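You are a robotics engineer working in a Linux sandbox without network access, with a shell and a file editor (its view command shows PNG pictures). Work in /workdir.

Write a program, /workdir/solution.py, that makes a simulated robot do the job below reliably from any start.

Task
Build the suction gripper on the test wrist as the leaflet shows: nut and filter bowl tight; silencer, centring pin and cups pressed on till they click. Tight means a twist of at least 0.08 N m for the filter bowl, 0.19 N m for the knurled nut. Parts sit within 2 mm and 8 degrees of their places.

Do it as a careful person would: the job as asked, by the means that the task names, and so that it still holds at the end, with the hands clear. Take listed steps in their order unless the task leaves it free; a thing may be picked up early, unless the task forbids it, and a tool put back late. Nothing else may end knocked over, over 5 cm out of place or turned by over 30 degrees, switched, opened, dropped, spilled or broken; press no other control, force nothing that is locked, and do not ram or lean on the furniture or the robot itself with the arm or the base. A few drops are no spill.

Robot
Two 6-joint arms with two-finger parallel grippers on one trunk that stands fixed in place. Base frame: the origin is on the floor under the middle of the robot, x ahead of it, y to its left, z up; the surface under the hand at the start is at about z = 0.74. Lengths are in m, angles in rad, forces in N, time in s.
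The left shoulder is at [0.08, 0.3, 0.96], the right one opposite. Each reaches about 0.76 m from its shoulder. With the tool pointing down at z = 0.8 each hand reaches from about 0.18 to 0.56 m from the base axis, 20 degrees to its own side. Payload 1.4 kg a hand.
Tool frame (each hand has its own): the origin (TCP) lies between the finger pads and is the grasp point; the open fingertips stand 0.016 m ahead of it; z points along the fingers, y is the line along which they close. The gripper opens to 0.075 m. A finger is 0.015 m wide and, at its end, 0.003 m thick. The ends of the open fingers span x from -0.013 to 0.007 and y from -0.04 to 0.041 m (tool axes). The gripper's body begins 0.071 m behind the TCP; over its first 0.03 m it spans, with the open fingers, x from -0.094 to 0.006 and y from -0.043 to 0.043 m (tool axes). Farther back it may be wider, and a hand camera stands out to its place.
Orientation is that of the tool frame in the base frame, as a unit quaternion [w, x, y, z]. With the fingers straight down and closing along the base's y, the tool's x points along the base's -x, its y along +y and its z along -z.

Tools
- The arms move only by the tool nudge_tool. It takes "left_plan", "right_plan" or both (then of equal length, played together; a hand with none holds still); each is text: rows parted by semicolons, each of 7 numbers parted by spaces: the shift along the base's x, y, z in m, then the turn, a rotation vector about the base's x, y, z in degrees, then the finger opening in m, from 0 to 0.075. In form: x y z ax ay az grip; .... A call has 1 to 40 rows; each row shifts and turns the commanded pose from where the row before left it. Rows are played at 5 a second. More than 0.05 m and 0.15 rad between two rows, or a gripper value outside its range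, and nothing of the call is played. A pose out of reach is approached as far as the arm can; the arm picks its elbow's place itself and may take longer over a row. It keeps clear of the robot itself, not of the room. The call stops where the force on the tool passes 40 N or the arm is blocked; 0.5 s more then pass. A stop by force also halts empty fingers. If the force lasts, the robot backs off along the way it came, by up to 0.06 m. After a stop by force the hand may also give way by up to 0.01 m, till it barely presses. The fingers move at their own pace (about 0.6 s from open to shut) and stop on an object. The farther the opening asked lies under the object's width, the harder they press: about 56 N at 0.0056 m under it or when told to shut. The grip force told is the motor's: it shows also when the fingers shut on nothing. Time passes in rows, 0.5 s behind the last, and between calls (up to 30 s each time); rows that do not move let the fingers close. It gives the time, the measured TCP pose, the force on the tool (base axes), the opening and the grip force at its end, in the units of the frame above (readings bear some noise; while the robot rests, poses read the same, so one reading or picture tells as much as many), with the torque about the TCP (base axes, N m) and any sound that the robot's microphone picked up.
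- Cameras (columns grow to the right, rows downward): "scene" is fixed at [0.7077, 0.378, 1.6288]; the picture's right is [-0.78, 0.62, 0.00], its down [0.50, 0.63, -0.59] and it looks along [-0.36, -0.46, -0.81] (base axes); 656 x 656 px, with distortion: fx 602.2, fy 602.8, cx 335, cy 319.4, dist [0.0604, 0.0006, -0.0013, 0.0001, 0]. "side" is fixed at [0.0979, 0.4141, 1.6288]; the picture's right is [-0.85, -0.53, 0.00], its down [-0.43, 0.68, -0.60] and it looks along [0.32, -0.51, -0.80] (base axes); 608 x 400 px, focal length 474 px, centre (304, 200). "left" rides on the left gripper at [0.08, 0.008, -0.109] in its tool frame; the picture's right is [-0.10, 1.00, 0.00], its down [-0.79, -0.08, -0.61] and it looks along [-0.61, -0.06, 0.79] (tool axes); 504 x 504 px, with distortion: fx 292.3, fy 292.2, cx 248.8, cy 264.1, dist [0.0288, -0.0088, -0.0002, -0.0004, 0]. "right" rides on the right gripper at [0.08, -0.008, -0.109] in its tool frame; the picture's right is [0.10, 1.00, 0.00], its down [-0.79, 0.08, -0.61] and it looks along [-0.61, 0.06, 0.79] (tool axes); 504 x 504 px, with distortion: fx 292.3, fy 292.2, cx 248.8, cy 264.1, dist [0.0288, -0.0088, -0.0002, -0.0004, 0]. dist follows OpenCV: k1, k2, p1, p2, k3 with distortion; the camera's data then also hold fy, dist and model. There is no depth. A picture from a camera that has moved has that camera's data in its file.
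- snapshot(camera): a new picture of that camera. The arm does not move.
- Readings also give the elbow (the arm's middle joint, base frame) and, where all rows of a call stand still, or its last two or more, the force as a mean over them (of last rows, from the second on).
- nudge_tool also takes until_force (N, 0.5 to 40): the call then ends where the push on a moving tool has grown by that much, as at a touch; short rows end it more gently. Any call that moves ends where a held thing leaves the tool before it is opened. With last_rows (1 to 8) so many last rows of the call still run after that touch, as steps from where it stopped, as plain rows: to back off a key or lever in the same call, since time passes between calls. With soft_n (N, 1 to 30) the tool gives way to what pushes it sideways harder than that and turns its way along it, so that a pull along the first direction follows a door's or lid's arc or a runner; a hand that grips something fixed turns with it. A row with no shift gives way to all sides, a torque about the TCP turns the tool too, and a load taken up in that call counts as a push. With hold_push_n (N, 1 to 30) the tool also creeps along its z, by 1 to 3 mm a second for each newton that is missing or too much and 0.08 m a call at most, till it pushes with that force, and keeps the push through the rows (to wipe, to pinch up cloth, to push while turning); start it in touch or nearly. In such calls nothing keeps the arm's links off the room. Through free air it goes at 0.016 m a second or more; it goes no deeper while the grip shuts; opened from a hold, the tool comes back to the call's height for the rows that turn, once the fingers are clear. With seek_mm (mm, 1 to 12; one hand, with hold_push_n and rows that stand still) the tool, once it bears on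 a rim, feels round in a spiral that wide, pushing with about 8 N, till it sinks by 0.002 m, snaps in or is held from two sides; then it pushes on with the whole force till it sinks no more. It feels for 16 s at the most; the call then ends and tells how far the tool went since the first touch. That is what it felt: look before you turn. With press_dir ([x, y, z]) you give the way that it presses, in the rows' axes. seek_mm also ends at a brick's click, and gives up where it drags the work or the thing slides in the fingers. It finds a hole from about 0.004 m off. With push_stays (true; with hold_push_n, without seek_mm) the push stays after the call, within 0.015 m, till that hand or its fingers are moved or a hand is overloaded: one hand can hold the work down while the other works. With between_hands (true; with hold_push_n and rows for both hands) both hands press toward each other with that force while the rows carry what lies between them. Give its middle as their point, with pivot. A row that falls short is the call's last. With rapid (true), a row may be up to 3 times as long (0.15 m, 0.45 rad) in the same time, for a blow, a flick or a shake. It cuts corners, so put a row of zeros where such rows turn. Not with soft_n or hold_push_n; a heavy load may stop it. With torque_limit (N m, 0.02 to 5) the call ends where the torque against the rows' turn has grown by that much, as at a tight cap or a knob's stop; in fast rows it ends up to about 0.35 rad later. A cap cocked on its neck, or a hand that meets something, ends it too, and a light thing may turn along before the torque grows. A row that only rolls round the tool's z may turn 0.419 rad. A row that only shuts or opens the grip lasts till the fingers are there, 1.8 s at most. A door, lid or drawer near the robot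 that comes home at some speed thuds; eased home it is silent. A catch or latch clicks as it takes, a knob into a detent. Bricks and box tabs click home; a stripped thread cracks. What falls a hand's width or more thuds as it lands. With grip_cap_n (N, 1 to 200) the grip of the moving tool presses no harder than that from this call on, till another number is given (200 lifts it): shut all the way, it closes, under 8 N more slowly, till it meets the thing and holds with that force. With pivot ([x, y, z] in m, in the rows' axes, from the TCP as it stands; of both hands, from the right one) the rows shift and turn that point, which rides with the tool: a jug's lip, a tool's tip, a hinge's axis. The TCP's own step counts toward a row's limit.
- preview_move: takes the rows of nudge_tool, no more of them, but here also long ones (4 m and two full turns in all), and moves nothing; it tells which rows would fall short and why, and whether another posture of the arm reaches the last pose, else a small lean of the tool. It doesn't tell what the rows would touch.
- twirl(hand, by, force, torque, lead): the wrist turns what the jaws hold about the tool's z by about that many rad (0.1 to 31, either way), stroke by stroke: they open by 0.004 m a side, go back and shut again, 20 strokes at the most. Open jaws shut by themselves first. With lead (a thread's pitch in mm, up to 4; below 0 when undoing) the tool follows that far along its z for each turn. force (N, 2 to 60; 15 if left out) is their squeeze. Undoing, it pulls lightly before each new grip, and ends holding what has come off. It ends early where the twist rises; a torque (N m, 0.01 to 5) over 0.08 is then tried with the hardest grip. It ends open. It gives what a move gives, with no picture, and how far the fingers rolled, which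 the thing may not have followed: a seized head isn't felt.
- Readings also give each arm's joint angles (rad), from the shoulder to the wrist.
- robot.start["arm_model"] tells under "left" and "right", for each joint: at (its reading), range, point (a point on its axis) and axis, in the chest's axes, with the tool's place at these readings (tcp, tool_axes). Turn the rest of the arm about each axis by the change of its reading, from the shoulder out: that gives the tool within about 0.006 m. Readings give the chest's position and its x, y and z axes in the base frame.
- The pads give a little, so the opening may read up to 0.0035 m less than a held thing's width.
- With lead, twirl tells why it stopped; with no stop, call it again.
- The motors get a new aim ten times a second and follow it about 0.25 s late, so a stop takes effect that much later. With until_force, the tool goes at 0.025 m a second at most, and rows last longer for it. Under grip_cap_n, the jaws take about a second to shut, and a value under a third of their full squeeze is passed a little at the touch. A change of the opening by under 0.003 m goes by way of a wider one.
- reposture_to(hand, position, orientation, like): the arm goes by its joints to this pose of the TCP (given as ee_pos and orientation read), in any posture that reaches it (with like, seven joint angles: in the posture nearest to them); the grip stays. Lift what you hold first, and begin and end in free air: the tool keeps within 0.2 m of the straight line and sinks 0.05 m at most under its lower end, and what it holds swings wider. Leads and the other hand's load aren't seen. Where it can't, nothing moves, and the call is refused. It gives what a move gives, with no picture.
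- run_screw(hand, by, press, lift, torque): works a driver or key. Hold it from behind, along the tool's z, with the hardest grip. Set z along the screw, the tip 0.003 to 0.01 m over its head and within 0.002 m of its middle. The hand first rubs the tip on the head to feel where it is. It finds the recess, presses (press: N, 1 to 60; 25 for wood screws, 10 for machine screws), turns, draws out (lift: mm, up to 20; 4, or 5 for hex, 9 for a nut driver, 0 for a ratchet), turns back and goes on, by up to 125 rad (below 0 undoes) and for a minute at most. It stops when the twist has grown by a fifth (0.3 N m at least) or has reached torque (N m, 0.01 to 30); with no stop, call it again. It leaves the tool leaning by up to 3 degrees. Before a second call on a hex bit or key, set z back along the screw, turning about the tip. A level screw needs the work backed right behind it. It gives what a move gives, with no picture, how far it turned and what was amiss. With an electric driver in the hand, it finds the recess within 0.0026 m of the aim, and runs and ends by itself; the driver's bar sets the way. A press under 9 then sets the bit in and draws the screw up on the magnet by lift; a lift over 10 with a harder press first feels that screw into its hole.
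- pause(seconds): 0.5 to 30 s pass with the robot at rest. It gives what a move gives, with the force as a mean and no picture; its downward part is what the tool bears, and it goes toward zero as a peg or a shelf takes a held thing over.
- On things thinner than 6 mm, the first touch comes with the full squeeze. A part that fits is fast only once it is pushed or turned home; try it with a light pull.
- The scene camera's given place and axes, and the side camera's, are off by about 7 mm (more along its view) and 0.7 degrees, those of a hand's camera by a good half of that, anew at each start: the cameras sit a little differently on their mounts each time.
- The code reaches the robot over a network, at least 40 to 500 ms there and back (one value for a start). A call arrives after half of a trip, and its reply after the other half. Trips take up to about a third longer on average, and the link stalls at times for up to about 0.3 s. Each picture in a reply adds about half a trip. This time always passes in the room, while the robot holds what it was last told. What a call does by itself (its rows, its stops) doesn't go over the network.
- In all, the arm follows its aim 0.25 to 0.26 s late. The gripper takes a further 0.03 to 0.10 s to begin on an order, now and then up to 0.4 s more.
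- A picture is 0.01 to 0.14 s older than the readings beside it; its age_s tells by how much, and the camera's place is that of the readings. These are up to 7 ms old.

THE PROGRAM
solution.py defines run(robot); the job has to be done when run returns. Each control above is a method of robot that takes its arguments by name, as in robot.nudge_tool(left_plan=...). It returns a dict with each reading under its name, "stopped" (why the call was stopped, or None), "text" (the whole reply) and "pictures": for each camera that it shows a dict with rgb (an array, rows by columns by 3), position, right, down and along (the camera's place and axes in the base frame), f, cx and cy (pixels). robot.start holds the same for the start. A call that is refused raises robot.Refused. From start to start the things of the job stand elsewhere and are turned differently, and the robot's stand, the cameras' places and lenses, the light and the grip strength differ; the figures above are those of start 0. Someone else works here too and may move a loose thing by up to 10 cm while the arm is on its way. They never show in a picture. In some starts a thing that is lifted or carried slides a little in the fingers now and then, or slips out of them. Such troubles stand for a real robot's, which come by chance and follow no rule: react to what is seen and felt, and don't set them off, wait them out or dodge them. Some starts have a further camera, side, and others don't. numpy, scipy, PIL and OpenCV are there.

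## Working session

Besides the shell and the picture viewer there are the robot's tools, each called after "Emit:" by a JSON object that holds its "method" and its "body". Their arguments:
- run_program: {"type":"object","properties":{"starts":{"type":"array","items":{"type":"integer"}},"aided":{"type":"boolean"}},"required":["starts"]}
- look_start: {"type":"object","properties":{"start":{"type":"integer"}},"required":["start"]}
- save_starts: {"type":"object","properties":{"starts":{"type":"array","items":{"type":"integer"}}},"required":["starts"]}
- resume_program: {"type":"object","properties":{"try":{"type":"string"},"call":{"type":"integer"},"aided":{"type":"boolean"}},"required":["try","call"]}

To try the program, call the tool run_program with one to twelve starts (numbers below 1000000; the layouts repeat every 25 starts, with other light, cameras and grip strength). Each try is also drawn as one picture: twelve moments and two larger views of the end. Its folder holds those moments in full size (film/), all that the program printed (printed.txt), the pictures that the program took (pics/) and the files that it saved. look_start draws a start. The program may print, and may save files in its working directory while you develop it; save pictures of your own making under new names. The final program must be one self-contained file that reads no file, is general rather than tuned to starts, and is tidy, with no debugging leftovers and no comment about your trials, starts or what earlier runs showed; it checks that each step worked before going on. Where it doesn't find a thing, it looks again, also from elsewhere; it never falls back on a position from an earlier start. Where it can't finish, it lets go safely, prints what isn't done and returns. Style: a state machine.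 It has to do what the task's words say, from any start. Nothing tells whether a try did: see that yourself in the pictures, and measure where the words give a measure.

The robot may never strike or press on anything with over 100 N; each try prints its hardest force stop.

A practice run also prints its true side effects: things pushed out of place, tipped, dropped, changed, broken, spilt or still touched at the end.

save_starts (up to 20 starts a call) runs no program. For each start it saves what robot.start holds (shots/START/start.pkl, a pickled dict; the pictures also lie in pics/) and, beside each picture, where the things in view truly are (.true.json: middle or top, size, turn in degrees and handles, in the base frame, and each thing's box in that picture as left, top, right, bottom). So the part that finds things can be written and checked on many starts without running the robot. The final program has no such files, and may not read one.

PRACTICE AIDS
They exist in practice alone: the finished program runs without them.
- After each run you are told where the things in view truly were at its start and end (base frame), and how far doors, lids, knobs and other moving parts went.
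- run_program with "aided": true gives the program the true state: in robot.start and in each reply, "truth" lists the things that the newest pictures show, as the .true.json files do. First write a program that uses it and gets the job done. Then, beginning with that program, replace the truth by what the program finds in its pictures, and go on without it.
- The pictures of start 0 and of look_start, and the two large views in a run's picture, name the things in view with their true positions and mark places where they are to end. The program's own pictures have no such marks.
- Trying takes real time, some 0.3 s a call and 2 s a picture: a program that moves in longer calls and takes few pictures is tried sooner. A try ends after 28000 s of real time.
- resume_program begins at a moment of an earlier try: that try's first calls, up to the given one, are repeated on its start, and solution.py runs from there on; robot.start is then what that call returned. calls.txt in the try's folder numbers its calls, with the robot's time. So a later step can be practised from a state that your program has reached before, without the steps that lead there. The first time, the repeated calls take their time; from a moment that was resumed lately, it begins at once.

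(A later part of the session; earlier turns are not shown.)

```bash
cd /workdir && cat src/60_arm.py src/70_plan.py src/75_seats.py src/80_cell.py
```

```text
# ---------------------------------------------------------------- driving an arm

WIDE_OPEN = 0.075
STIFFNESS = np.array([80.0, 80.0, 80.0, 10.0, 10.0, 10.0])
JOINT_JUMP = 0.004


def read_pose(reply, side):
    w, x, y, z = reply[side + "_orientation"]
    return frame(reply[side + "_ee_pos"], Rotation.from_quat([x, y, z, w]).as_matrix())


def base_step(pose, other):
    """Shift and turn from one pose to the other, in base axes."""
    return np.r_[other[:3, 3] - pose[:3, 3], rotation_vector(other[:3, :3] @ pose[:3, :3].T)]


def eased(rows):
    even = np.arange(1, rows + 1) / rows
    return (1 - np.cos(np.pi * even)) * 0.35 + 0.3 * even


class Stopped(Trouble):
    """The robot ended a move early."""


class Friction:
    """For each joint, the middle and half the width of the band within which its aim doesn't move it."""

    def __init__(self):
        self.band = np.c_[[0, -3, -3, 0, 0, 0], [7, 23, 14, 18, 13, 13]] * 0.001
        self.covariance = np.tile(np.diag([0.005, 0.004]) ** 2, (6, 1, 1))

    def lead(self, signs):
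        return self.band[:, 0] + signs * self.band[:, 1]

    def drift(self, amount):
        self.covariance += amount * np.diag([0.003, 0.0015]) ** 2

    def learn(self, lags, signs):
        """Takes in the lags of the joints that have just come to rest in free air."""
        for joint in np.flatnonzero(signs * (np.abs(lags - self.lead(signs)) < 0.03)):
            rates, covariance = np.array([1, signs[joint]]), self.covariance[joint]
            gain = covariance @ rates / (rates @ covariance @ rates + 0.002 ** 2)
            self.band[joint] += gain * (lags[joint] - rates @ self.band[joint])
            covariance -= np.outer(gain, rates @ covariance)
        self.band[:, 1] = np.maximum(self.band[:, 1], 0.002)


class Arm:
    """Plays joint paths. The aim runs ahead of each moving joint by what its friction takes."""

    def __init__(self, robot, world, side):
        self.robot, self.side, self.chain = robot, side, Chain(robot.start, side)
        tool = read_pose(robot.start, side)
        self.aim = self.chain.solve(tool)[0]
        self.hand = Hand(world, self.chain, self.aim)
        self.mount = inverse(tool) @ Picture(robot.start["pictures"][side]).pose
        self.camera = Body(world, None, self.hand, self.mount, spread((2, 2.2, 4.5), 0.25))
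        self.friction = Friction()
        self.grip, self.load, self.touching, self.heard = WIDE_OPEN, None, False, ""
        self.read(robot.start)

    @property
    def joints(self):
        return self.hand.joints

    @property
    def lag(self):
        return self.aim - self.joints - self.sag(self.joints)

    def sag(self, joints):
        """How far the aim must lie off the joints to bear the load."""
        return self.chain.rates(joints)[2] / STIFFNESS * self.load.kind.weight if self.load else 0.0

    def read(self, reply):
        self.reply, self.opening = reply, reply[self.side + "_opening"]
        self.heard += " ".join(line for line in reply["text"].splitlines() if line.startswith("heard"))
        self.hand.shape = hand_shape(round(self.opening / MM, 1), camera=False)
        self.hand.move(self.chain.solve(read_pose(reply, self.side))[0])
        return reply

    def picture(self):
        picture = Picture(self.robot.snapshot(camera=self.side)["pictures"][self.side])
        self.hand.move(self.chain.solve(picture.pose @ inverse(self.mount))[0])
        return picture

    def play(self, aims, grips=None, touching=False, **options):
        """Sends the aims as rows, in as many calls as it takes."""
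        rows, last = [], self.aim
        for aim, grip in zip(aims, np.broadcast_to(self.grip if grips is None else grips, len(aims))):
            step = base_step(self.chain.pose(last), self.chain.pose(aim))
            parts = int(max(np.linalg.norm(step[:3]) / 0.048, np.linalg.norm(step[3:]) / 0.145)
                        / (3 if options.get("rapid") else 1)) + 1
            rows += [np.r_[step[:3] / parts, step[3:] / parts / DEG, grip]] * parts
            last, self.grip = aim, grip
        self.aim = last
        for first in range(0, len(rows), 40):
            plan = "; ".join(" ".join(f"{value:.7f}" for value in row) for row in rows[first:first + 40])
            reply = self.read(self.robot.nudge_tool(**{self.side + "_plan": plan}, **options))
            if reply["stopped"] or "out of reach" in reply["text"]:
                self.aim = self.joints
                self.friction.drift(4)
                self.hand.strain(3)
                raise Stopped(reply["stopped"] or f"the {self.side} arm fell short")
        if touching or self.touching:
            self.hand.strain(3 if touching else 1)
        self.touching = touching
        return self.reply

    def leading(self, path):
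        """The aims that make the joints follow a path of readings, and the way in which each last moves."""
        aims, last, signs = [], self.joints, np.zeros(6)
        rest = np.clip(self.lag, self.friction.lead(-1), self.friction.lead(1))
        for joints in path:
            signs = np.where(np.abs(joints - last) < 2e-5, signs, np.sign(joints - last))
            aims.append(joints + self.sag(joints) + np.where(signs, self.friction.lead(signs), rest))
            last = joints
        return np.array(aims), signs

    def follow(self, path, force=0.0, touching=False, **options):
        """Moves along a path. A downward force on the load grows evenly on the way."""
        start, (aims, signs) = self.joints, self.leading(path)
        if force:
            rates = self.chain.rates(self.joints, self.load.pose[:3, 3] if self.load else None)
            aims = aims - np.outer(np.linspace(0, force, len(aims) + 1)[1:], rates[2] / STIFFNESS)
        self.play(list(aims) + [aims[-1]], touching=touching or force > 0, **options)
        self.friction.drift(min(np.abs(self.joints - start).sum(), 1) + 0.05)
        if not self.touching:
            ran = signs * (self.joints - np.vstack([start, path])[-7:][0]) > JOINT_JUMP
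            self.friction.learn(self.lag, signs * ran)

    def legs(self, stations, speed=1.0):
        """Rows of joints that pass the stations, slowing at each."""
        path, last = [], self.joints
        for station in stations:
            poses = self.chain.pose(np.linspace(last, station, 5))
            steps = np.array([base_step(a, b) for a, b in zip(poses, poses[1:])])
            length = max(np.linalg.norm(steps[:, :3], axis=1).sum() / 0.032,
                         np.linalg.norm(steps[:, 3:], axis=1).sum() / 0.1, np.abs(station - last).max() / 0.13)
            path += list(last + eased(int(length / speed) + 2)[:, None] * (station - last))
            last = station
        return path

    def line(self, pose, pace=0.012):
        """Rows of joints that take the tool straight to the pose."""
        start = self.hand.pose
        step = base_step(start, pose)
        shares = eased(int(max(np.linalg.norm(step[:3]) / pace, np.linalg.norm(step[3:]) / (5 * pace))) + 2)
        poses = np.array([frame(start[:3, 3] + s * step[:3], rotation(s * step[3:]) @ start[:3, :3]) for s in shares])
        joints, room = self.hand.solve(poses)
        if room[-1] < 0.01:
            raise Trouble("a place is out of reach")
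        return list(joints + shares[:, None] * (self.hand.joints_for(pose) - joints[-1]))

    def inch(self, step, rows=3, **options):
        """Moves some joints by a small step and leaves the others alone."""
        signs = np.sign(step)
        edge = self.joints + self.sag(self.joints) + self.friction.lead(signs)
        edge = np.where(signs * (edge - self.aim) > 0, edge, self.aim)
        self.play([edge + step * min(k / rows, 1) for k in range(rows + 2)], **options)

    def miss(self, pose, point):
        """Shift of a point of the tool and turn that are still needed to reach the pose, in base axes."""
        return np.r_[apply(pose, point) - apply(self.hand.pose, point), base_step(self.hand.pose, pose)[3:]]

    def trim(self, pose, point, allowed, tries=4):
        """Brings a point of the tool to its place within the allowed errors, with as few joints as will do it."""
        for _ in range(tries):
            miss = self.miss(pose, point) / allowed
            if np.linalg.norm(miss) < 1:
                return True
            rates = self.chain.rates(self.joints, apply(self.hand.pose, point)) / allowed[:, None]
            choices = []
            for used in list(itertools.product((0, 1), repeat=6))[1:]:
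                step = np.linalg.lstsq(rates * used, miss, rcond=1e-6)[0] * used
                scatter = np.where(np.abs(step) < JOINT_JUMP, 0.6, 0.4) * JOINT_JUMP * used
                choices.append((((miss - rates @ step) ** 2).sum() + ((rates * scatter) ** 2).sum(), step))
            step = min(choices, key=lambda choice: choice[0])[1]
            self.inch(step - (self.hand.bend(self.joints + 2 * step) - self.hand.bent) * (step != 0))
        return np.linalg.norm(self.miss(pose, point) / allowed) < 1

    def relax(self, opening=None):
        """Takes all strain out of the arm, then moves the fingers."""
        aim = self.joints + self.friction.lead(0)
        self.play([self.aim + share * (aim - self.aim) for share in (0.5, 1, 1)])
        if opening is not None:
            self.set_grip(opening)

    def set_grip(self, opening, **options):
        self.play([self.aim], opening, touching=self.touching, **options)
# ---------------------------------------------------------------- planning grasps and ways

DOWNWARD = np.diag([-1.0, 1.0, -1.0])
PAD = np.array([-1.0, 0.0, 10.0]) * MM
FINGER_GAP = 7 * MM
RELEASE_GAP = 3 * MM
HOVER = 0.04
SIGHT = unit(np.array([-0.3, 0.0, 1.0]))
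RELAY_COST, FAR_FROM_DONE = 0.3, 8.0


def grasp_frame(kind, yaw, tilt, height):
    """The tool in a part's frame. With the part upright, the lowest corner of the fingers is at height."""
    axes = rotation(UP * yaw) @ rotation((0, -tilt, 0)) @ DOWNWARD
    tips = np.c_[[FINGER_FAR[0], FINGER_NEAR[0]], [0, 0], [FINGER_Z[0]] * 2] * MM - PAD
    return frame(UP * (height - (tips @ axes.T)[:, 2].min()) - axes @ PAD, axes)


class Obstacles:
    """What the hand and its load must keep clear of, as things stand now. Things not yet seen may be unseen high."""

    def __init__(self, world, wrist, without=(), unseen=0.0):
        self.table = world.table.pose[2, 3] + unseen
        self.bodies = [(body.shape, body.pose) for body in world.things()
                       if body not in without and not isinstance(body.parent, Hand)]
        self.middles = np.array([apply(pose, shape.middle) for shape, pose in self.bodies]).reshape(-1, 3)
        self.sizes = np.array([shape.size for shape, _ in self.bodies])
        self.tops = [apply(pose, shape.corners)[:, 2].max() for shape, pose in self.bodies]
        self.wrist = wrist.pose[:3, 3] if wrist else None

    def room(self, points):
        """Distance of points from the leaflet behind the wrist and from the station beside it."""
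        if self.wrist is None:
            return 1.0
        x, y, z = (points - self.wrist).T
        leaflet = np.max([0.866 * (0.17 - x) + 0.5 * z, np.abs(y - 0.015) - 0.22, z - 0.27], axis=0)
        return np.minimum(leaflet, np.maximum(0.45 - y, z - 0.08)).min()

    def gap(self, shape, pose, enough=0.02, floor=0.0):
        """Distance of the shape at this pose from the nearest obstacle. For fingertips the table is lower by floor."""
        corners = apply(pose, shape.corners)
        lowest = corners[:, 2].min()
        gap = min(enough, (corners[:, 2] + floor * (shape.corners[:, 2] > -0.02)).min() - self.table, self.room(corners))
        back = inverse(pose)
        near = shape.distance(apply(back, self.middles)) - self.sizes if self.bodies else []
        for (other, place), top, distance in zip(self.bodies, self.tops, near):
            if distance < gap and lowest - top < gap:
                gap = min(gap, shape.distance(apply(back @ place, other.skin)).min(),
                          other.distance(apply(inverse(place), corners)).min())
        return gap


def way_gap(arm, obstacles, first, last, opening):
    """The least distance from obstacles along a straight joint move; it may be as near as at either end."""
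    ends = arm.chain.pose(np.array([first, last]))
    count = int(np.linalg.norm(base_step(*ends) * (1, 1, 1, 0.13, 0.13, 0.13)) / 0.014) + 3
    path = np.linspace(first, last, count)
    gaps = np.minimum(arm.chain.trunk_gap(path) + 0.012, 0.03)
    for k, pose in enumerate(arm.hand.poses_at(path)):
        gaps[k] = obstacles.gap(hand_shape(round(opening / MM)), pose, gaps[k])
        if arm.load:
            gaps[k] = obstacles.gap(arm.load.kind.shape, pose @ arm.load.local, gaps[k])
    return gaps


def find_way(arm, obstacles, goal, opening):
    """Joint stations that lead to the goal clear of everything, by as short a detour as will do."""
    def detours(joints):
        pose = arm.chain.pose(joints)
        inward = unit((arm.chain.root - pose[:3, 3]) * (1, 1, 0))
        found = [(0.0, joints)]
        for lift, pull in itertools.product((0.03, 0.06, 0.1, 0.14, 0.19, 0.24), (0, 0.025, 0.06, 0.12, 0.2)):
            station, room = arm.chain.solve(shifted(pose, UP * lift + inward * pull))
            if room > JOINT_ROOM:
                found.append((lift + 0.7 * pull, station))
        return found

    @functools.lru_cache(None)
    def shortfall(first, last):
        gaps = way_gap(arm, obstacles, np.array(first), np.array(last), opening)
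        wanted = np.full(len(gaps), 0.022)
        ramp = 0.002 * np.arange(len(gaps)) - 0.002
        if first == here:
            wanted = np.minimum(wanted, gaps[0] + ramp)
        if last == there:
            wanted = np.minimum(wanted, gaps[-1] + ramp[::-1])
        return max(0.0, (wanted - gaps).max())

    here, there = tuple(arm.joints), tuple(goal)
    pairs = sorted(itertools.product(detours(arm.joints), detours(goal)), key=lambda pair: pair[0][0] + pair[1][0])
    best = (np.inf, None)
    for (_, first), (_, second) in pairs:
        stations = list(dict.fromkeys([here, tuple(first), tuple(second), there]))
        legs = list(zip(stations, stations[1:]))
        worst = 0.0
        for leg in legs[:1] + legs[:0:-1]:
            if worst < best[0]:
                worst = max(worst, shortfall(*leg))
        if worst < best[0]:
            best = (worst, [np.array(station) for station in stations[1:]])
        if worst == 0:
            break
    return best


def reach_cost(arm, poses, rise):
    """What it costs the arm to take each tool pose and to rise from it; infinite where it can't."""
    poses = np.asarray(poses)
    joints, room = arm.hand.solve(poses)
    raised = poses.copy()
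    raised[..., 2, 3] += rise
    room = np.minimum(room, arm.hand.solve(raised)[1])
    cost = 0.25 * joints[..., 5] ** 2 + 0.5 * (joints[..., 4] - np.pi / 2) ** 2 + 0.04 / np.maximum(room, 0.01)
    cost = cost + 3 * np.maximum(np.abs(joints[..., 0]) - 0.9, 0)
    return np.where(room > JOINT_ROOM + 0.02, cost, np.inf)


def best_view(arms, obstacles, point, distance, turn=0.0):
    """The arm and tool pose for a look at the point, past the fingers, from about turn off the arm's own side."""
    choices = []
    for arm in arms:
        bearing = np.arctan2(*(point - arm.chain.root)[1::-1])
        turns, tilts = (grid.ravel() * DEG for grid in np.meshgrid(np.arange(-90, 91, 15), np.arange(-10, 41, 5)))
        poses = np.tile(np.eye(4), (len(turns), 1, 1))
        poses[:, :3, :3] = turn_about(2, bearing + turns) @ turn_about(1, -tilts) @ DOWNWARD
        poses[:, :3, 3] = point - poses[:, :3, :3] @ (arm.mount[:3, 3] + distance * SIGHT)
        costs = reach_cost(arm, poses, 0.0) + ((tilts - 0.25) / 0.3) ** 2 + 3 * (turns - turn) ** 2
        choices += [(cost, arm, pose) for cost, pose in zip(costs, poses) if cost < np.inf]
    for _, arm, pose in sorted(choices, key=lambda choice: choice[0]):
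        if obstacles.gap(hand_shape(round(arm.opening / MM)), pose, 0.03) > 0.02:
            return arm, pose
    return None, None


@functools.lru_cache(None)
def grasps_of(kind):
    """Candidate grasps of a part, as tool poses in its frame, and their costs."""
    yaws = np.arange(0, 2 * np.pi - 0.1, kind.square or 15 * DEG)
    choices = list(itertools.product(yaws, range(0, 46, 5), enumerate(kind.heights)))
    return (np.array([grasp_frame(kind, yaw, tilt * DEG, height) for yaw, tilt, (_, height) in choices]),
            np.array([((tilt - 12) / 22) ** 2 + 0.3 * rank for _, tilt, (rank, _) in choices]))


def alike(kind, pose):
    """The poses that look the same as this one."""
    return np.array([pose @ frame(yaw=yaw) for yaw in np.arange(0, 2 * np.pi - 0.1, kind.period or 15 * DEG)])


def cramp(obstacles, kind, pose, gap, floor=0.012):
    """A cost for how near the hand, opened round a part, comes to other things; infinite if too near."""
    clear = obstacles.gap(hand_shape(round((kind.width + 2 * gap) / MM)), pose, 0.01, floor)
    return (0.01 - clear) * 150 if clear > 0.001 else np.inf


class Move:
    """One carry of a part: by which arm, with what grasp and to what pose."""

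    def __init__(self, cost=np.inf, arm=None, grasp=None, goal=None):
        self.cost, self.arm, self.grasp, self.goal = cost, arm, grasp, goal


def best_move(arms, obstacles, kind, start, goals, rise, extras=0.0, limit=np.inf):
    """The cheapest way to carry a part from start to one of the goals, each of which costs extras more."""
    grasps, costs = grasps_of(kind)
    totals = np.array([(costs + reach_cost(arm, start @ grasps, HOVER))[:, None] + extras
                       + reach_cost(arm, goals[None] @ grasps[:, None], rise) for arm in arms])
    taking = functools.lru_cache(None)(lambda g: cramp(obstacles, kind, start @ grasps[g], FINGER_GAP))
    best, checks = Move(limit), 0
    for index in np.argsort(totals, axis=None):
        a, g, k = np.unravel_index(index, totals.shape)
        if totals[a, g, k] >= best.cost or checks > 250:
            break
        cost = totals[a, g, k] + taking(g)
        if cost < best.cost:
            cost, checks = cost + cramp(obstacles, kind, goals[k] @ grasps[g], RELEASE_GAP), checks + 1
        if cost < best.cost:
            best = Move(cost, arms[a], grasps[g], goals[k])
    return best


def free_spots(obstacles, kind):
    """Places on the table with room for the part, and a cost for how crowded each is."""
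    x, y = np.meshgrid(np.arange(-0.21, 0.03, 0.02), np.arange(-0.32, 0.33, 0.02))
    spots = np.c_[x.ravel(), y.ravel(), 0 * x.ravel()] + np.r_[obstacles.wrist[:2], obstacles.table]
    clear = np.min([shape.distance(apply(inverse(pose), spots + UP * 0.005)) for shape, pose in obstacles.bodies], 0)
    clear -= kind.shape.radius
    return spots[clear > 0.012], 25 * np.maximum(0.045 - clear[clear > 0.012], 0)


def best_relay(arms, obstacles, kind, start, goals, rise, limit):
    """The cheapest way to set the part down elsewhere, counting in the move from there to one of the goals."""
    grasps, costs = grasps_of(kind)
    spots, crowding = free_spots(obstacles, kind)
    yaws = np.arange(0, kind.period - 0.1, 15 * DEG) if kind.period else [0.0]
    stops = np.array([frame(spot, yaw=yaw) for spot in spots for yaw in yaws])
    onward = np.full(len(stops), FAR_FROM_DONE)
    for arm in arms:
        placing = costs[:, None] + reach_cost(arm, goals[None] @ grasps[:, None], rise)
        for g, k in enumerate(placing.argmin(1)):
            if placing[g, k] < FAR_FROM_DONE:
                cost = placing[g, k] + cramp(obstacles, kind, goals[k] @ grasps[g], RELEASE_GAP)
                onward = np.minimum(onward, cost + reach_cost(arm, stops @ grasps[g], HOVER))
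    extras = onward + np.repeat(crowding, len(yaws)) + RELAY_COST
    keep = np.argsort(extras)[:500]
    keep = keep[onward[keep] < FAR_FROM_DONE]
    turns = alike(kind, np.eye(4))[::1 if kind.period else 2]
    stops, extras = (stops[keep, None] @ turns).reshape(-1, 4, 4), np.repeat(extras[keep], len(turns))
    return best_move(arms, obstacles, kind, start, stops, HOVER, extras, limit) if len(stops) else Move(limit)
# ---------------------------------------------------------------- the leaflet

STUD_TOP = 145


class Seat:
    """A part's place in the gripper, on the part of a base seat or on the test wrist.

    Heights are in mm over the foot of the test wrist: the final one, the one at which the part comes to rest before it
    is screwed or pressed home, and the gates, where its underside meets a pin or a hole's rim on the way down.
    """

    def __init__(self, kind, height, gates, base=None, at=(0, 0), loose=None, lead=0.0, torque=0.0):
        self.kind, self.base, self.lead, self.torque = kind, base, lead * MM, torque
        self.height, self.loose, self.gates = height * MM, (loose or height) * MM, np.array(gates) * MM
        self.local = frame(np.r_[np.array(at) * MM, self.height - (base.height if base else 0)])
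        self.clicks = bool(loose) and not torque
        self.part, self.done = None, False


def leaflet():
    """The seats in the order in which they are filled."""
    coupling = Seat(COUPLING, 55, [STUD_TOP, 62.7])
    ejector = Seat(EJECTOR, 67, [STUD_TOP, 74], coupling)
    element = Seat(ELEMENT, 94.5, [110.8], ejector, FILTER_PLACE)
    cartridge = Seat(CARTRIDGE, 75.3, [89], ejector, NOZZLE_PLACE)
    bowl = Seat(BOWL, 89, [114.5], ejector, FILTER_PLACE, loose=94, lead=1.5, torque=0.08)
    silencer = Seat(SILENCER, 89, [105], cartridge, loose=91)
    manifold = Seat(MANIFOLD, 89, [STUD_TOP, 96], ejector)
    stems = [Seat(STEM, 91, [101], manifold, place) for place in STEM_PLACES]
    keeper = Seat(KEEPER, 104.4, [STUD_TOP, 126], manifold)
    nut = Seat(NUT, 112, [STUD_TOP], loose=120, lead=1.25, torque=0.19)
    cups = [Seat(CUP, 125.5, [135.5], stem, loose=126) for stem in stems]
    pin = Seat(PIN, 135, [STUD_TOP], loose=136)
    return [coupling, ejector, element, cartridge, bowl, silencer, manifold, *stems, keeper, nut, pin, *cups]
# ---------------------------------------------------------------- seeing

SEEN = 0.36


class Cell:
    """The robot at its bench, and what its hand cameras tell of the things on it."""

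    def __init__(self, robot):
        self.robot, self.world = robot, World()
        self.arms = [Arm(robot, self.world, side) for side in ("left", "right")]
        self.wrist, self.unseen = None, WRIST.shape.height
        for arm in self.arms:
            self.see_fingers(arm, Picture(robot.start["pictures"][arm.side]))

    def screens(self, arm, without):
        view = inverse(arm.camera.pose)
        return [(body.shape, view @ body.pose) for body in self.world.things() + [other.hand for other in self.arms]
                if body is not without]

    def see_fingers(self, arm, picture):
        fit = find(picture, [(arm.hand.shape, np.eye(4))], *self.world.expect(arm.hand, arm.camera),
                   self.screens(arm, arm.hand), widths=(4, 2.5, 1.5, 1))
        if fit.support > 0.6:
            self.world.learn(arm.hand, arm.camera, fit)

    def see(self, arm, picture, body, slip=None):
        """Fits a known body in the picture: True if it is there, False if not, None if the picture can't tell.

        slip is the covariance of a step that it may or may not have made.
        """
        guess, covariance = self.world.expect(body, arm.camera)
        if not picture.shows(apply(guess, body.shape.corners)).any():
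            return None
        model, screens = [(body.shape, np.eye(4))], self.screens(arm, body)
        fit = find(picture, model, guess, covariance, screens)
        if slip is not None:
            other = find(picture, model, guess, covariance + slip, screens, most=3)
            if other.support > max(fit.support + 0.06, SEEN) and other.count > 0.7 * fit.count:
                body.doubt(slip)
                fit = other
        body.fit = fit
        if fit.count < 30:
            return None
        if fit.support < SEEN or fit.surprise > 30:
            return False
        self.world.learn(body, arm.camera, fit)
        return True

    def look(self, arm, part=None, slip=None, also=()):
        """Takes a picture and fits the landmarks in it, then the part. Tells of the part as see does."""
        picture = arm.picture()
        marks = [body for body in self.world.things() if body is not part and body.kind is not RACK
                 and (body.parent is self.world.table or body.kind.width > 0.03 and body.seat or body in also)]
        self.seen = {body: self.see(arm, picture, body) for body in sorted(marks, key=lambda body: -body.shape.size)}
        if part:
            self.seen[part] = self.see(arm, picture, part, slip)
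        self.last_picture = picture
        return self.seen.get(part)
```

```bash
cd /workdir && cat src/85_skills.py src/87_screw.py dev/aid.py dev/trace.py dev/e5.py dev/e6.py dev/rec.py
```

```text
# ---------------------------------------------------------------- handling

MOVED = spread((5, 5, 0.01), (0.01, 0.01, 8))
SLID = spread((1.5, 1.5, 2.5), (3, 3, 2))
SEATED = spread((0.25, 0.25, 0.3), (0.2, 0.2, 0.7))
GRASP_ERRORS = np.r_[1.8 * MM, 1.8 * MM, 1.3 * MM, 2.5 * DEG, 2.5 * DEG, 2.5 * DEG]
GATE_ERRORS = np.r_[0.55 * MM, 0.55 * MM, 2 * MM, 1.5 * DEG, 1.5 * DEG, 1.5 * DEG]
PECKS = np.array([(0, 0), (0, 0), (1, 0), (-1, 0), (0, 1), (0, -1), (1.8, 0), (-1.8, 0), (0.9, 1.5), (-0.9, -1.5)]) * MM
OVER_GATE = 3 * MM


class Lost(Trouble):
    """The part isn't where it was thought to be."""


class Bench(Cell):
    """The things that the hands can do."""

    def obstacles(self, *without):
        return Obstacles(self.world, self.wrist, without, self.unseen)

    def place_of(self, seat):
        """The body that carries the seat, and the seat's pose."""
        carrier = seat.base.part if seat.base else self.wrist
        return carrier, carrier.pose @ seat.local

    def unsettle(self):
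        """The plates on the stud may have turned within their play."""
        for body in self.world.things():
            if body.seat and body.kind.period:
                body.doubt(spread((0.1, 0.1, 0), (0, 0, 0.7)))

    def travel(self, arm, pose, opening=None, speed=1.0):
        if arm.hand.solve(pose)[1] < 0.02:
            raise Trouble("a place is out of reach")
        self.travel_to(arm, arm.hand.joints_for(pose), opening, speed)

    def travel_to(self, arm, joints, opening=None, speed=1.0):
        shortfall, stations = find_way(arm, self.obstacles(), joints, max(arm.opening, opening or 0))
        if shortfall > 0.012:
            raise Trouble("there is no clear way")
        if stations:
            arm.follow(arm.legs(stations, speed), grips=opening)

    def park(self, arm):
        joints = np.array([0.35 if arm.side == "right" else -0.35, -0.1, 1.95, 0.9, np.pi / 2, 0])
        if np.abs(arm.joints - joints).max() > 0.1:
            self.travel_to(arm, joints)

    def alone(self, arm):
        for other in self.arms:
            if other is not arm:
                self.park(other)

    def go_to_view(self, point, distance, turn=0.0):
        """Brings a hand camera to bear on the point. Tells which arm, if any can."""
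        for further in (0, 0.04, 0.08):
            arm, pose = best_view(self.arms, self.obstacles(), point, distance + further, turn)
            if arm:
                self.alone(arm)
                self.travel(arm, pose, 0.0 if not arm.load else None)
                return arm

    def take(self, arm, part, grasp):
        opening = min(WIDE_OPEN, part.kind.width + 2 * FINGER_GAP)
        self.travel(arm, shifted(part.pose @ grasp, UP * HOVER), opening)
        if not self.look(arm, part, MOVED):
            raise Lost(f"the {part.kind.name} isn't where it was")
        arm.follow(arm.line(shifted(part.pose @ grasp, UP * 0.014)))
        self.look(arm, part)
        arm.follow(arm.line(part.pose @ grasp, 0.004))
        arm.trim(part.pose @ grasp, PAD, GRASP_ERRORS, 3)
        self.look(arm, part)
        self.grip(arm, part)
        self.withdraw(arm)
        self.check_load(arm)

    def grip(self, arm, part):
        """Shuts the fingers, which centres the part between them and squares it to their pads."""
        arm.relax(0.0)
        if not -5 * MM < arm.opening - part.kind.width < 3 * MM:
            raise Lost(f"the fingers missed the {part.kind.name}")
        part.hand_over(arm.hand, np.zeros((6, 6)))
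        turn = np.kron(np.eye(2), part.local[:3, :3])
        part.doubt(turn.T @ spread((0.3, 2, 0.3), (1.5, 0.5, 1.5)) @ turn)
        across, own = part.local[1, :3], self.world.own(part)
        middle = UP * part.kind.heights[0]
        rates = [np.r_[across, np.cross(middle, across)] @ own, np.r_[0, 0, 0, np.cross(UP, across)] @ own]
        self.world.measure(np.array(rates), -np.array([apply(part.local, middle)[1], across[2]]),
                           np.diag([0.4 * MM, 0.6 * DEG]) ** 2)
        arm.load = part

    def check_load(self, arm, also=()):
        part = arm.load
        part.doubt(spread(0.3, 0.6) if arm.touching else spread(0.1, 0.15))
        if arm.opening < part.kind.width - 5 * MM:
            raise Lost(f"the {part.kind.name} has left the fingers")
        return self.look(arm, part, SLID, also)

    def let_go(self, arm, parent):
        part = arm.load
        arm.relax()
        part.hand_over(parent, spread(1, 2))
        arm.set_grip(min(WIDE_OPEN, part.kind.width + 2 * RELEASE_GAP))
        arm.load = None
        self.withdraw(arm)

    def withdraw(self, arm, length=0.03):
        """Takes the hand straight up, or where it can't reach that, back along its fingers."""
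        pose = shifted(arm.hand.pose, UP * length)
        if arm.hand.solve(pose)[1] < JOINT_ROOM:
            pose = arm.hand.pose @ frame(-UP * length)
        arm.follow(arm.line(pose, 0.007))

    def set_down(self, arm, goal):
        part = arm.load
        tool = lambda height: shifted(frame(np.r_[goal[:2, 3], self.world.table.pose[2, 3] + height], goal[:3, :3]),
                                      0) @ inverse(part.local)
        self.travel(arm, tool(0.025))
        self.check_load(arm)
        arm.follow(arm.line(tool(0.006), 0.006))
        arm.follow(arm.line(tool(-0.004), 0.002), touching=True)
        self.check_load(arm)
        self.let_go(arm, self.world.table)
        part.put(self.world.table, frame(np.r_[part.local[:2, 3], 0], yaw=yaw_of(part.local)),
                 spread((2, 2, 0.2), (0.15, 0.15, 2)))
        if not self.look(arm, part, MOVED):
            raise Lost(f"the {part.kind.name} didn't stay standing")


class Insertion:
    """Takes a held part down into its seat."""

    def __init__(self, bench, arm, seat, goal):
        self.bench, self.arm, self.seat, self.part = bench, arm, seat, arm.load
        self.yaw = yaw_of(inverse(bench.place_of(seat)[1]) @ goal)

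    @property
    def origin(self):
        """The seat's frame, taken down to the foot of the test wrist."""
        place = self.bench.place_of(self.seat)[1]
        return frame(place[:3, 3] - UP * self.seat.height, yaw=yaw_of(place) + self.yaw)

    @property
    def offset(self):
        return base_step(self.origin, self.part.pose)

    @property
    def point(self):
        return self.part.local[:3, 3]

    def tool(self, height, shift=(0, 0), yaw=0.0):
        return shifted(self.origin @ frame(UP * height, yaw=yaw), np.r_[shift, 0]) @ inverse(self.part.local)

    def look(self):
        if self.arm.touching:
            self.bench.unsettle()
        return self.bench.check_load(self.arm, [self.seat.base.part] if self.seat.base else [])

    def run(self):
        self.bench.travel(self.arm, self.tool(self.seat.gates[0] + 0.016))
        self.look()
        self.enter(self.seat.gates[0])
        for gate in self.seat.gates[1:]:
            self.pass_gate(gate)

    def enter(self, gate):
        """Lines the part up in free air and lowers it by the shoulder alone, which keeps to a known arc."""
        arm = self.arm
        for peck in PECKS:
            arm.follow(arm.line(self.tool(gate + OVER_GATE + MM), 0.003))
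            self.look()
            arc = arm.chain.rates(arm.joints, self.part.pose[:3, 3])[:3, 1]
            outward = unit(arm.hand.pose[:2, 0] * -1)
            shift = peck @ np.array([outward, outward[::-1] * (-1, 1)]) + arc[:2] / arc[2] * (OVER_GATE + MM)
            arm.trim(self.tool(gate + OVER_GATE, shift), self.point, GATE_ERRORS)
            self.note("lined up")
            arm.inch(np.eye(6)[1] * (gate - 7 * MM - self.offset[2]) / arc[2], 5, touching=True)
            self.look()
            self.note("sunk")
            if self.offset[2] < gate - 2.5 * MM:
                return
            self.wiggle(5)
            self.look()
            self.note("wiggled")
            if self.offset[2] < gate - 2.5 * MM:
                return
            arm.follow(arm.line(self.tool(gate + 0.012), 0.005))
        raise Trouble(f"the {self.part.kind.name} doesn't go on")

    def wiggle(self, force, radius=0.025):
        """Bears down and circles with the wrist."""
        arm = self.arm
        rates = arm.chain.rates(arm.joints, self.part.pose[:3, 3])
        middle = arm.joints + arm.sag(arm.joints) + arm.friction.lead(np.eye(6)[1]) - force * rates[2] / STIFFNESS
        angles = np.arange(16) * np.pi / 4
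        circle_ = np.zeros((16, 6))
        circle_[:, 3], circle_[:, 4] = radius * np.cos(angles), radius * np.sin(angles)
        arm.play([middle, *(middle + circle_), middle, middle], touching=True)

    def pass_gate(self, gate):
        """Goes on down a pin that already guides the part, to where its turn must match too."""
        arm = self.arm
        for yaw in np.array([0, 0, 1.2, -1.2, 2.5, -2.5]) * DEG:
            arm.follow(arm.line(self.tool(gate + OVER_GATE, yaw=yaw), 0.005), touching=True)
            self.look()
            self.note("at gate")
            arm.follow(arm.line(self.tool(max(gate - 7 * MM, self.seat.height - 2 * MM), yaw=yaw), 0.002), force=2)
            self.look()
            self.note("through gate")
            if self.offset[2] < gate - 2.5 * MM:
                return
            self.wiggle(5)
            self.look()
            self.note("wiggled")
            if self.offset[2] < gate - 2.5 * MM:
                return
        raise Trouble(f"the {self.part.kind.name} doesn't go down")

    def sink(self):
        """Lowers the part till something carries it."""
        while self.offset[2] > self.seat.loose + 2 * MM:
            before = self.offset[2]
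            self.arm.follow(self.arm.line(self.tool(max(before - 10 * MM, self.seat.loose - MM)), 0.003), force=1)
            self.look()
            self.note("lowered")
            if before - self.offset[2] < 4 * MM:
                break

    def push(self, force):
        self.arm.follow([self.arm.hand.joints_for(self.tool(self.offset[2] - 2 * MM))] * 4, force=force)
        self.look()
        self.note(f"pushed {force}")

    def note(self, what):
        pass
# ---------------------------------------------------------------- screwing

TURN_GAP = 6 * MM
TURN_STEP = 10 * DEG


class Screwing:
    """Turns a part that sits on its thread, stroke by stroke. The hand goes round the part's own axis."""

    def __init__(self, bench, seat):
        self.bench, self.seat, self.part = bench, seat, seat.part
        self.opening = self.part.kind.width + 2 * TURN_GAP
        self.arm, self.grasp, self.sweep = self.longest_stroke(bench.arms)

    @property
    def left(self):
        """The thread's length that is still to go."""
        return self.part.local[2, 3] - self.seat.local[2, 3]

    @property
    def angle(self):
        """How far the hand stands clockwise from the start of its stroke."""
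        return wrap(-yaw_of(self.arm.hand.pose @ inverse(self.grasp)) - self.sweep / 2) + self.sweep / 2

    def tool(self, angle):
        return frame(self.part.pose[:3, 3], yaw=-angle) @ self.grasp

    def longest_stroke(self, arms):
        """The arm and the first grasp with which the hand gets the farthest round the part, and that angle."""
        kind, obstacles, best = self.part.kind, self.bench.obstacles(self.part), (0,)
        top, yaws = frame(self.part.pose[:3, 3]), np.arange(17, -18, -1) * TURN_STEP
        bottom = shifted(top, -UP * self.left)
        for arm, tilt in itertools.product(arms, np.arange(0, 46, 5) * DEG):
            grasps = np.array([grasp_frame(kind, yaw, tilt, kind.heights[0]) for yaw in yaws])
            free = np.minimum(arm.hand.solve(top @ grasps)[1], arm.hand.solve(bottom @ grasps)[1]) > JOINT_ROOM + 0.03
            if free.sum() - 5 * tilt <= best[0]:
                continue
            free[free] = [cramp(obstacles, kind, pose, TURN_GAP) < 1.2 for pose in bottom @ grasps[free]]
            for run in np.split(np.arange(len(yaws)), np.flatnonzero(np.diff(free)) + 1):
                if free[run[0]] and len(run) > 3 and len(run) - 5 * tilt > best[0]:
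                    best = (len(run) - 5 * tilt, arm, grasps[run[0]], (len(run) - 1) * TURN_STEP)
        if not best[0]:
            raise Trouble(f"no hand has room to turn the {kind.name}")
        return best[1:]

    def arc(self, angle, pace):
        """Rows of joints that take the hand round to the angle, by about pace a row."""
        hand, start = self.arm.hand, self.angle
        shares = eased(int(abs(angle - start) / pace) + 2)
        poses = np.array([self.tool(start + share * (angle - start)) for share in shares])
        joints = hand.solve(poses)[0]
        first, last = self.arm.joints - hand.solve(self.tool(start))[0], hand.joints_for(poses[-1]) - joints[-1]
        return list(joints + np.outer((1 - shares) ** 3, first) + np.outer(shares, last))

    def approach(self):
        arm = self.arm
        self.bench.alone(arm)
        self.bench.travel(arm, shifted(self.tool(self.sweep / 2), UP * 0.03), self.opening)
        self.bench.look(arm, self.part)
        arm.follow(arm.line(self.tool(self.sweep / 2), 0.006))

    def take_hold(self, angle, squeeze=200):
        arm = self.arm
        arm.follow(self.arc(angle, 9 * DEG))
        self.bench.look(arm, self.part)
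        arm.trim(self.tool(angle), PAD, 1.5 * GRASP_ERRORS, 2)
        arm.relax()
        arm.set_grip(0.0, grip_cap_n=squeeze)

    def release(self):
        self.arm.relax()
        self.arm.set_grip(self.opening, grip_cap_n=200)
        self.bench.unsettle()

    def turn(self, angle, pace, force=1.0, **options):
        """Turns on to the angle; False if the twist ended that early."""
        start = self.angle
        try:
            self.arm.follow(self.arc(angle, pace), force=force, **options)
        except Stopped:
            return False
        finally:
            advance = (self.angle - start) / (2 * np.pi) * self.seat.lead
            self.part.local = shifted(self.part.local, -UP * np.clip(advance, 0, max(self.left, 0)))
            self.part.doubt(spread((0, 0, 0.25 * advance / MM), 0))
            self.note("turned")
        return True

    def leave(self):
        self.arm.follow(self.arc(self.sweep / 2, 9 * DEG))
        self.bench.withdraw(self.arm)

    def note(self, what):
        pass
WR={(0.359, -0.104): (0, -0.103), (0.312, -0.195): (1, -0.303), (0.478, -0.052): (2, -0.203), (0.609, 0.022): (3, -0.103), (0.307, 0.311): (4, 0.085), (0.364, -0.048): (5, -0.103), (0.36, -0.117): (6, -0.103), (0.38, -0.118): (7, -0.052), (0.295, 0.145): (8, -0.203), (0.279, -0.218): (9, -0.39), (0.417, -0.012): (10, -0.303), (0.594, 0.154): (11, -0.103), (0.6, 0.058): (12, -0.003), (0.334, -0.071): (13, -0.003), (0.347, -0.044): (14, -0.066), (0.318, 0.017): (15, -0.003), (0.333, 0.235): (16, 0.097), (0.315, 0.222): (17, -0.003), (0.273, -0.106): (18, 0.055), (0.31, -0.098): (19, -0.303), (0.564, 0.282): (20, -0.003), (0.35, -0.099): (21, -0.203), (0.346, 0.051): (22, -0.003), (0.307, 0.019): (23, -0.003), (0.478, -0.022): (24, -0.315)}
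def layout(robot): return WR[tuple([t for t in robot.start['truth'] if t['name']=='coupling'][0]['centre'][:2])]
def aided_add(cell,truth):
    w=cell.world; kinds={k.name:k for k in PARTS}
    for t in truth:
        k=kinds[t['name']]; mine=[b for b in w.things() if b.kind is k]
        if t['tilt']<20 and len(mine)<k.count and t['centre'][2]<.77 and all(np.hypot(*(b.pose[:2,3]-t['centre'][:2]))>.03 for b in mine):
            Body(w,k,w.table,frame(t['centre'][:2]+[0],yaw=t['yaw']*DEG),spread((1,1,.2),(.15,.15,1)))
def aided_world(cell,wy):
    w=cell.world
    cell.wrist=Body(w,WRIST,w.table,frame((.493,wy,0),yaw=-np.pi/2),spread((8,3,.2),(.1,.1,.5)))
    Body(w,RACK,w.table,frame((.493+.0245,wy-.212,0),yaw=-np.pi/2),spread((8,4,.3),(.1,.1,.5)))
    aided_add(cell,cell.robot.start['truth'])
def mmdeg(v): return np.r_[v[:3]/MM,v[3:]/DEG]
def report(seen): return ' '.join('%s:%s%.2f/%d/%d'%(b.kind.name.split()[-1][:4],'+' if ok else '-',b.fit.support,b.fit.count,b.fit.surprise) for b,ok in seen.items() if ok is not None)
def overlay(cell,arm,pic,name,k=2):
    im=cv2.resize(pic.rgb[...,::-1],None,fx=k,fy=k,interpolation=cv2.INTER_CUBIC)
    for b in cell.world.things():
        pose=inverse(arm.camera.pose)@b.pose
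        if not pic.shows(apply(pose,b.shape.corners)).any(): continue
        P,T,W=visible_edges(pic,pose,[(b.shape,np.eye(4))],cell.screens(arm,b))
        for u in pic.project(apply(pose,P[W>0])): cv2.circle(im,tuple(np.round(((u+.5)*k-.5)*8).astype(int)),4,(0,255,0),-1,cv2.LINE_AA,3)
    cv2.imwrite('o_%03d.jpg'%REC.n,im[::-1,::-1])
import pickle as _pk, os as _os
def _state(arm):
    r=arm.reply; s=arm.side
    return 'lag %s F %s T %s op %.1f/%d %s %s'%(((arm.aim-arm.joints)*1000).round().astype(int).tolist(),r[s+'_force'],r[s+'_wrist_torque'],r[s+'_opening']*1000,r[s+'_finger_force'],r['stopped'] or '',[l for l in r['text'].split('\n') if 'hear' in l] or '')
def _truth(part):
    T=[t for t in (REC.truth or []) if t['name']==part.kind.name]
    if not T: return ''
    c=apply(part.pose,part.kind.shape.middle*(0,0,1)); t=min(T,key=lambda t:np.linalg.norm(t['centre']-c))
    return 'true %s %s yaw %s tilt %s err %s'%(t['centre'],t['foot_top_z'],t['yaw'],t['tilt'],((c-t['centre'])*1000).round(1))
_look=Cell.look
def _looking(self,arm,part=None,*a,**k):
    r=_look(self,arm,part,*a,**k); seen=self.seen
    log('  look',report({part:seen[part]}) if part else '',report({b:v for b,v in seen.items() if b.kind is WRIST}),'%d/%d'%(sum(v is True for v in seen.values()),sum(v is not None for v in seen.values())),_truth(part) if part else '')
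    overlay(self,arm,self.last_picture,''); return r
Cell.look=_looking
_play=Arm.play
def _playing(self,aims,*a,**k):
    import sys; f=sys._getframe
    try: return _play(self,aims,*a,**k)
    finally: log('   ',f(1).f_code.co_name,f(2).f_code.co_name,len(aims),_state(self))
Arm.play=_playing
Screwing.note=lambda s,what:log('*',s.part.kind.name,what,'left %.1f angle %d'%(s.left/MM,s.angle/DEG),s.arm.reply[s.arm.side+'_wrist_torque'],(s.arm.aim-s.arm.joints).round(3)*1000,s.arm.heard)
Insertion.note=lambda s,what:log('*',s.part.kind.name,what,mmdeg(s.offset).round(1),s.arm.reply[s.arm.side+'_force'],s.arm.heard)
class _P(_pk.Pickler):
    def persistent_id(s,o):
        if o is REC: return 'REC'
        if isinstance(o,type) and globals().get(o.__name__) is o and o.__name__!='Rotation': return o.__name__
        if isinstance(o,Kind): return [k for k,v in globals().items() if v is o][0]
        if isinstance(o,Picture): return '_NONE'
_NONE=None
class _U(_pk.Unpickler):
    def persistent_load(s,k): return globals()[k]
def checkpoint(obj): _P(open('cp_%03d.pkl'%REC.n,'wb')).dump(obj); log('checkpoint')
def resumed():
    if 'arm_model' in REC.start and REC.start['time']==0: return None
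    path=min(open('/workdir/resume.txt'),key=lambda l:abs(float(l.split()[0])-REC.start['time'])).split()[1]; REC.n=int(path[-8:].split('_')[-1][:-4]); return _U(open('/workdir/'+path,'rb')).load()
def screw(b,seat):
    s=Screwing(b,seat); arm=s.arm; log('stroke',arm.side,s.sweep/DEG,np.degrees(np.arccos(-s.grasp[2,2]))); s.approach(); arm.heard=''
    for k in range(30):
        s.take_hold(0)
        ok=s.turn(s.sweep,7*DEG,3 if k<1 else 1,torque_limit=.25)
        s.release()
        if not ok and s.left<1.5*MM: break
    for sq in (200,200):
        s.take_hold(s.sweep/2-.3,sq)
        for k in range(4): s.turn(s.angle+(.06,.06,.1,.2)[k],.02)
        s.release()
    b.look(arm,s.part); s.leave(); print('screwed',k,round(s.left/MM,1),end='; ')
def do_seat(b,seat):
    w=b.world; aided_add(b,REC.truth)
    P=[p for p in w.things() if p.kind is seat.kind and not p.seat]
    if not P or seat.base and not seat.base.part: return log('no part')
    part=min(P,key=lambda p:np.linalg.norm(p.pose[:3,3]-b.wrist.pose[:3,3])); rise=seat.gates[0]-seat.height+.016
    for k in range(3):
        goals=alike(seat.kind,b.place_of(seat)[1])
        ob=b.obstacles(part); m=best_move(b.arms,ob,seat.kind,part.pose,goals,rise)
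        r=best_relay(b.arms,ob,seat.kind,part.pose,goals,rise,m.cost) if m.cost>2 else Move(); mv=r if r.arm else m
        log('=====',seat.kind.name,'relay' if r.arm else '',mv.cost,mv.arm and (mv.arm.side,round(np.degrees(np.arccos(-mv.grasp[2,2])))))
        if not mv.arm: return
        arm=mv.arm; b.alone(arm); b.take(arm,part,mv.grasp); log('inhand',mmdeg(step_between(inverse(mv.grasp),part.local)).round(1))
        if not r.arm: break
        b.set_down(arm,mv.goal)
    ins=Insertion(b,arm,seat,mv.goal); arm.heard=''
    try: ins.run()
    except Trouble as e: log('TROUBLE',e)
    ins.sink(); ins.push(3)
    if seat.clicks:
        for f in (5,8,12,16,20,25):
            ins.push(f)
            if arm.heard: break
    b.let_go(arm,b.wrist); ok=b.look(arm,part,SLID); off=ins.offset; log('RESULT',seat.kind.name,ok,mmdeg(off).round(1))
    print(seat.kind.name[:4],mmdeg(off)[2].round(1),end='; ')
    seat.part=part; part.seat=seat
    part.put(b.place_of(seat)[0],seat.local@frame(UP*((off[2]-seat.height)*seat.clicks+(seat.loose-seat.height)*(seat.torque>0)),yaw=ins.yaw),SEATED)
def run(robot):
    b=resumed()
    if b and not hasattr(b.seats[0],'loose'):
        old=b.seats; new=leaflet(); new=new[:6] if len(old)==6 else new[:2]+new[6:]; b.seats=new
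        for o,n in zip(old,new):
            n.done=o.done
            if o.part:
                n.part=o.part; o.part.seat=n; c,pl=b.place_of(n); o.part.put(c,n.local@frame(UP*(n.loose-n.height),yaw=yaw_of(inverse(pl)@o.part.pose)),SEATED)
    if not b:
        b=Bench(robot); n,wy=layout(robot); aided_world(b,wy); b.seats=leaflet()
        for arm in b.arms: b.look(arm)
        b.seats=b.seats[:6] if n in (21,17) else b.seats[:2]+b.seats[6:]
    for seat in b.seats:
        if not seat.part: checkpoint(b); do_seat(b,seat)
        if seat.torque and seat.part and not seat.done: checkpoint(b); screw(b,seat)
        seat.done=True
def run(robot):
    b=Bench(robot); n,wy=layout(robot)
    for y in (-.2,.1):
        arm=b.go_to_view(np.array([.5,y,TABLE]),.4); log('high',y,arm and arm.side); arm.picture()
    aided_world(b,wy); b.unseen=.05; b.look(arm)
    for k,dy in enumerate((.29,.11,-.07,-.25)):
        for x in (.6,.45,.3)[::1-2*(k%2)]:
            arm=b.go_to_view(np.array([x,wy+dy,TABLE]),.27); log('view',x,dy,arm and (arm.side,np.degrees(np.arccos(-arm.hand.pose[2,2])).round(),arm.hand.pose[:3,3]))
            if arm: aided_add(b,REC.truth); b.look(arm)

import pickle as _pk, time as _tm
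np.set_printoptions(precision=2,suppress=True,linewidth=200)
class Recorder:
    def __init__(s,robot):
        s._r=robot; s.start=robot.start; s.Refused=robot.Refused; s.n=0; s.time=robot.start['time']; s.truth=robot.start.get('truth')
        s._f=open('rec.pkl','wb'); _pk.dump(('start',{},robot.start),s._f)
    def __getattr__(s,name):
        def call(**k):
            r=getattr(s._r,name)(**k); s.n+=1; s.time=r.get('time',s.time); s.truth=r.get('truth',s.truth)
            _pk.dump((name,k,r),s._f); s._f.flush(); return r
        return call
_run=run
def run(robot):
    global REC,LOG
    REC=robot if type(robot).__name__=='Replay' else Recorder(robot); LOG=open('log.txt','w'); t=_tm.process_time()
    try: _run(REC)
    except Exception:
        import traceback; traceback.print_exc(file=LOG); print('CRASH',traceback.format_exc()[-200:])
    finally: print('calls',REC.n,'sim',REC.time,'cpu',round(_tm.process_time()-t)); LOG.close()
def log(*a):
    print(REC.n,REC.time,*a,file=LOG,flush=True)
```

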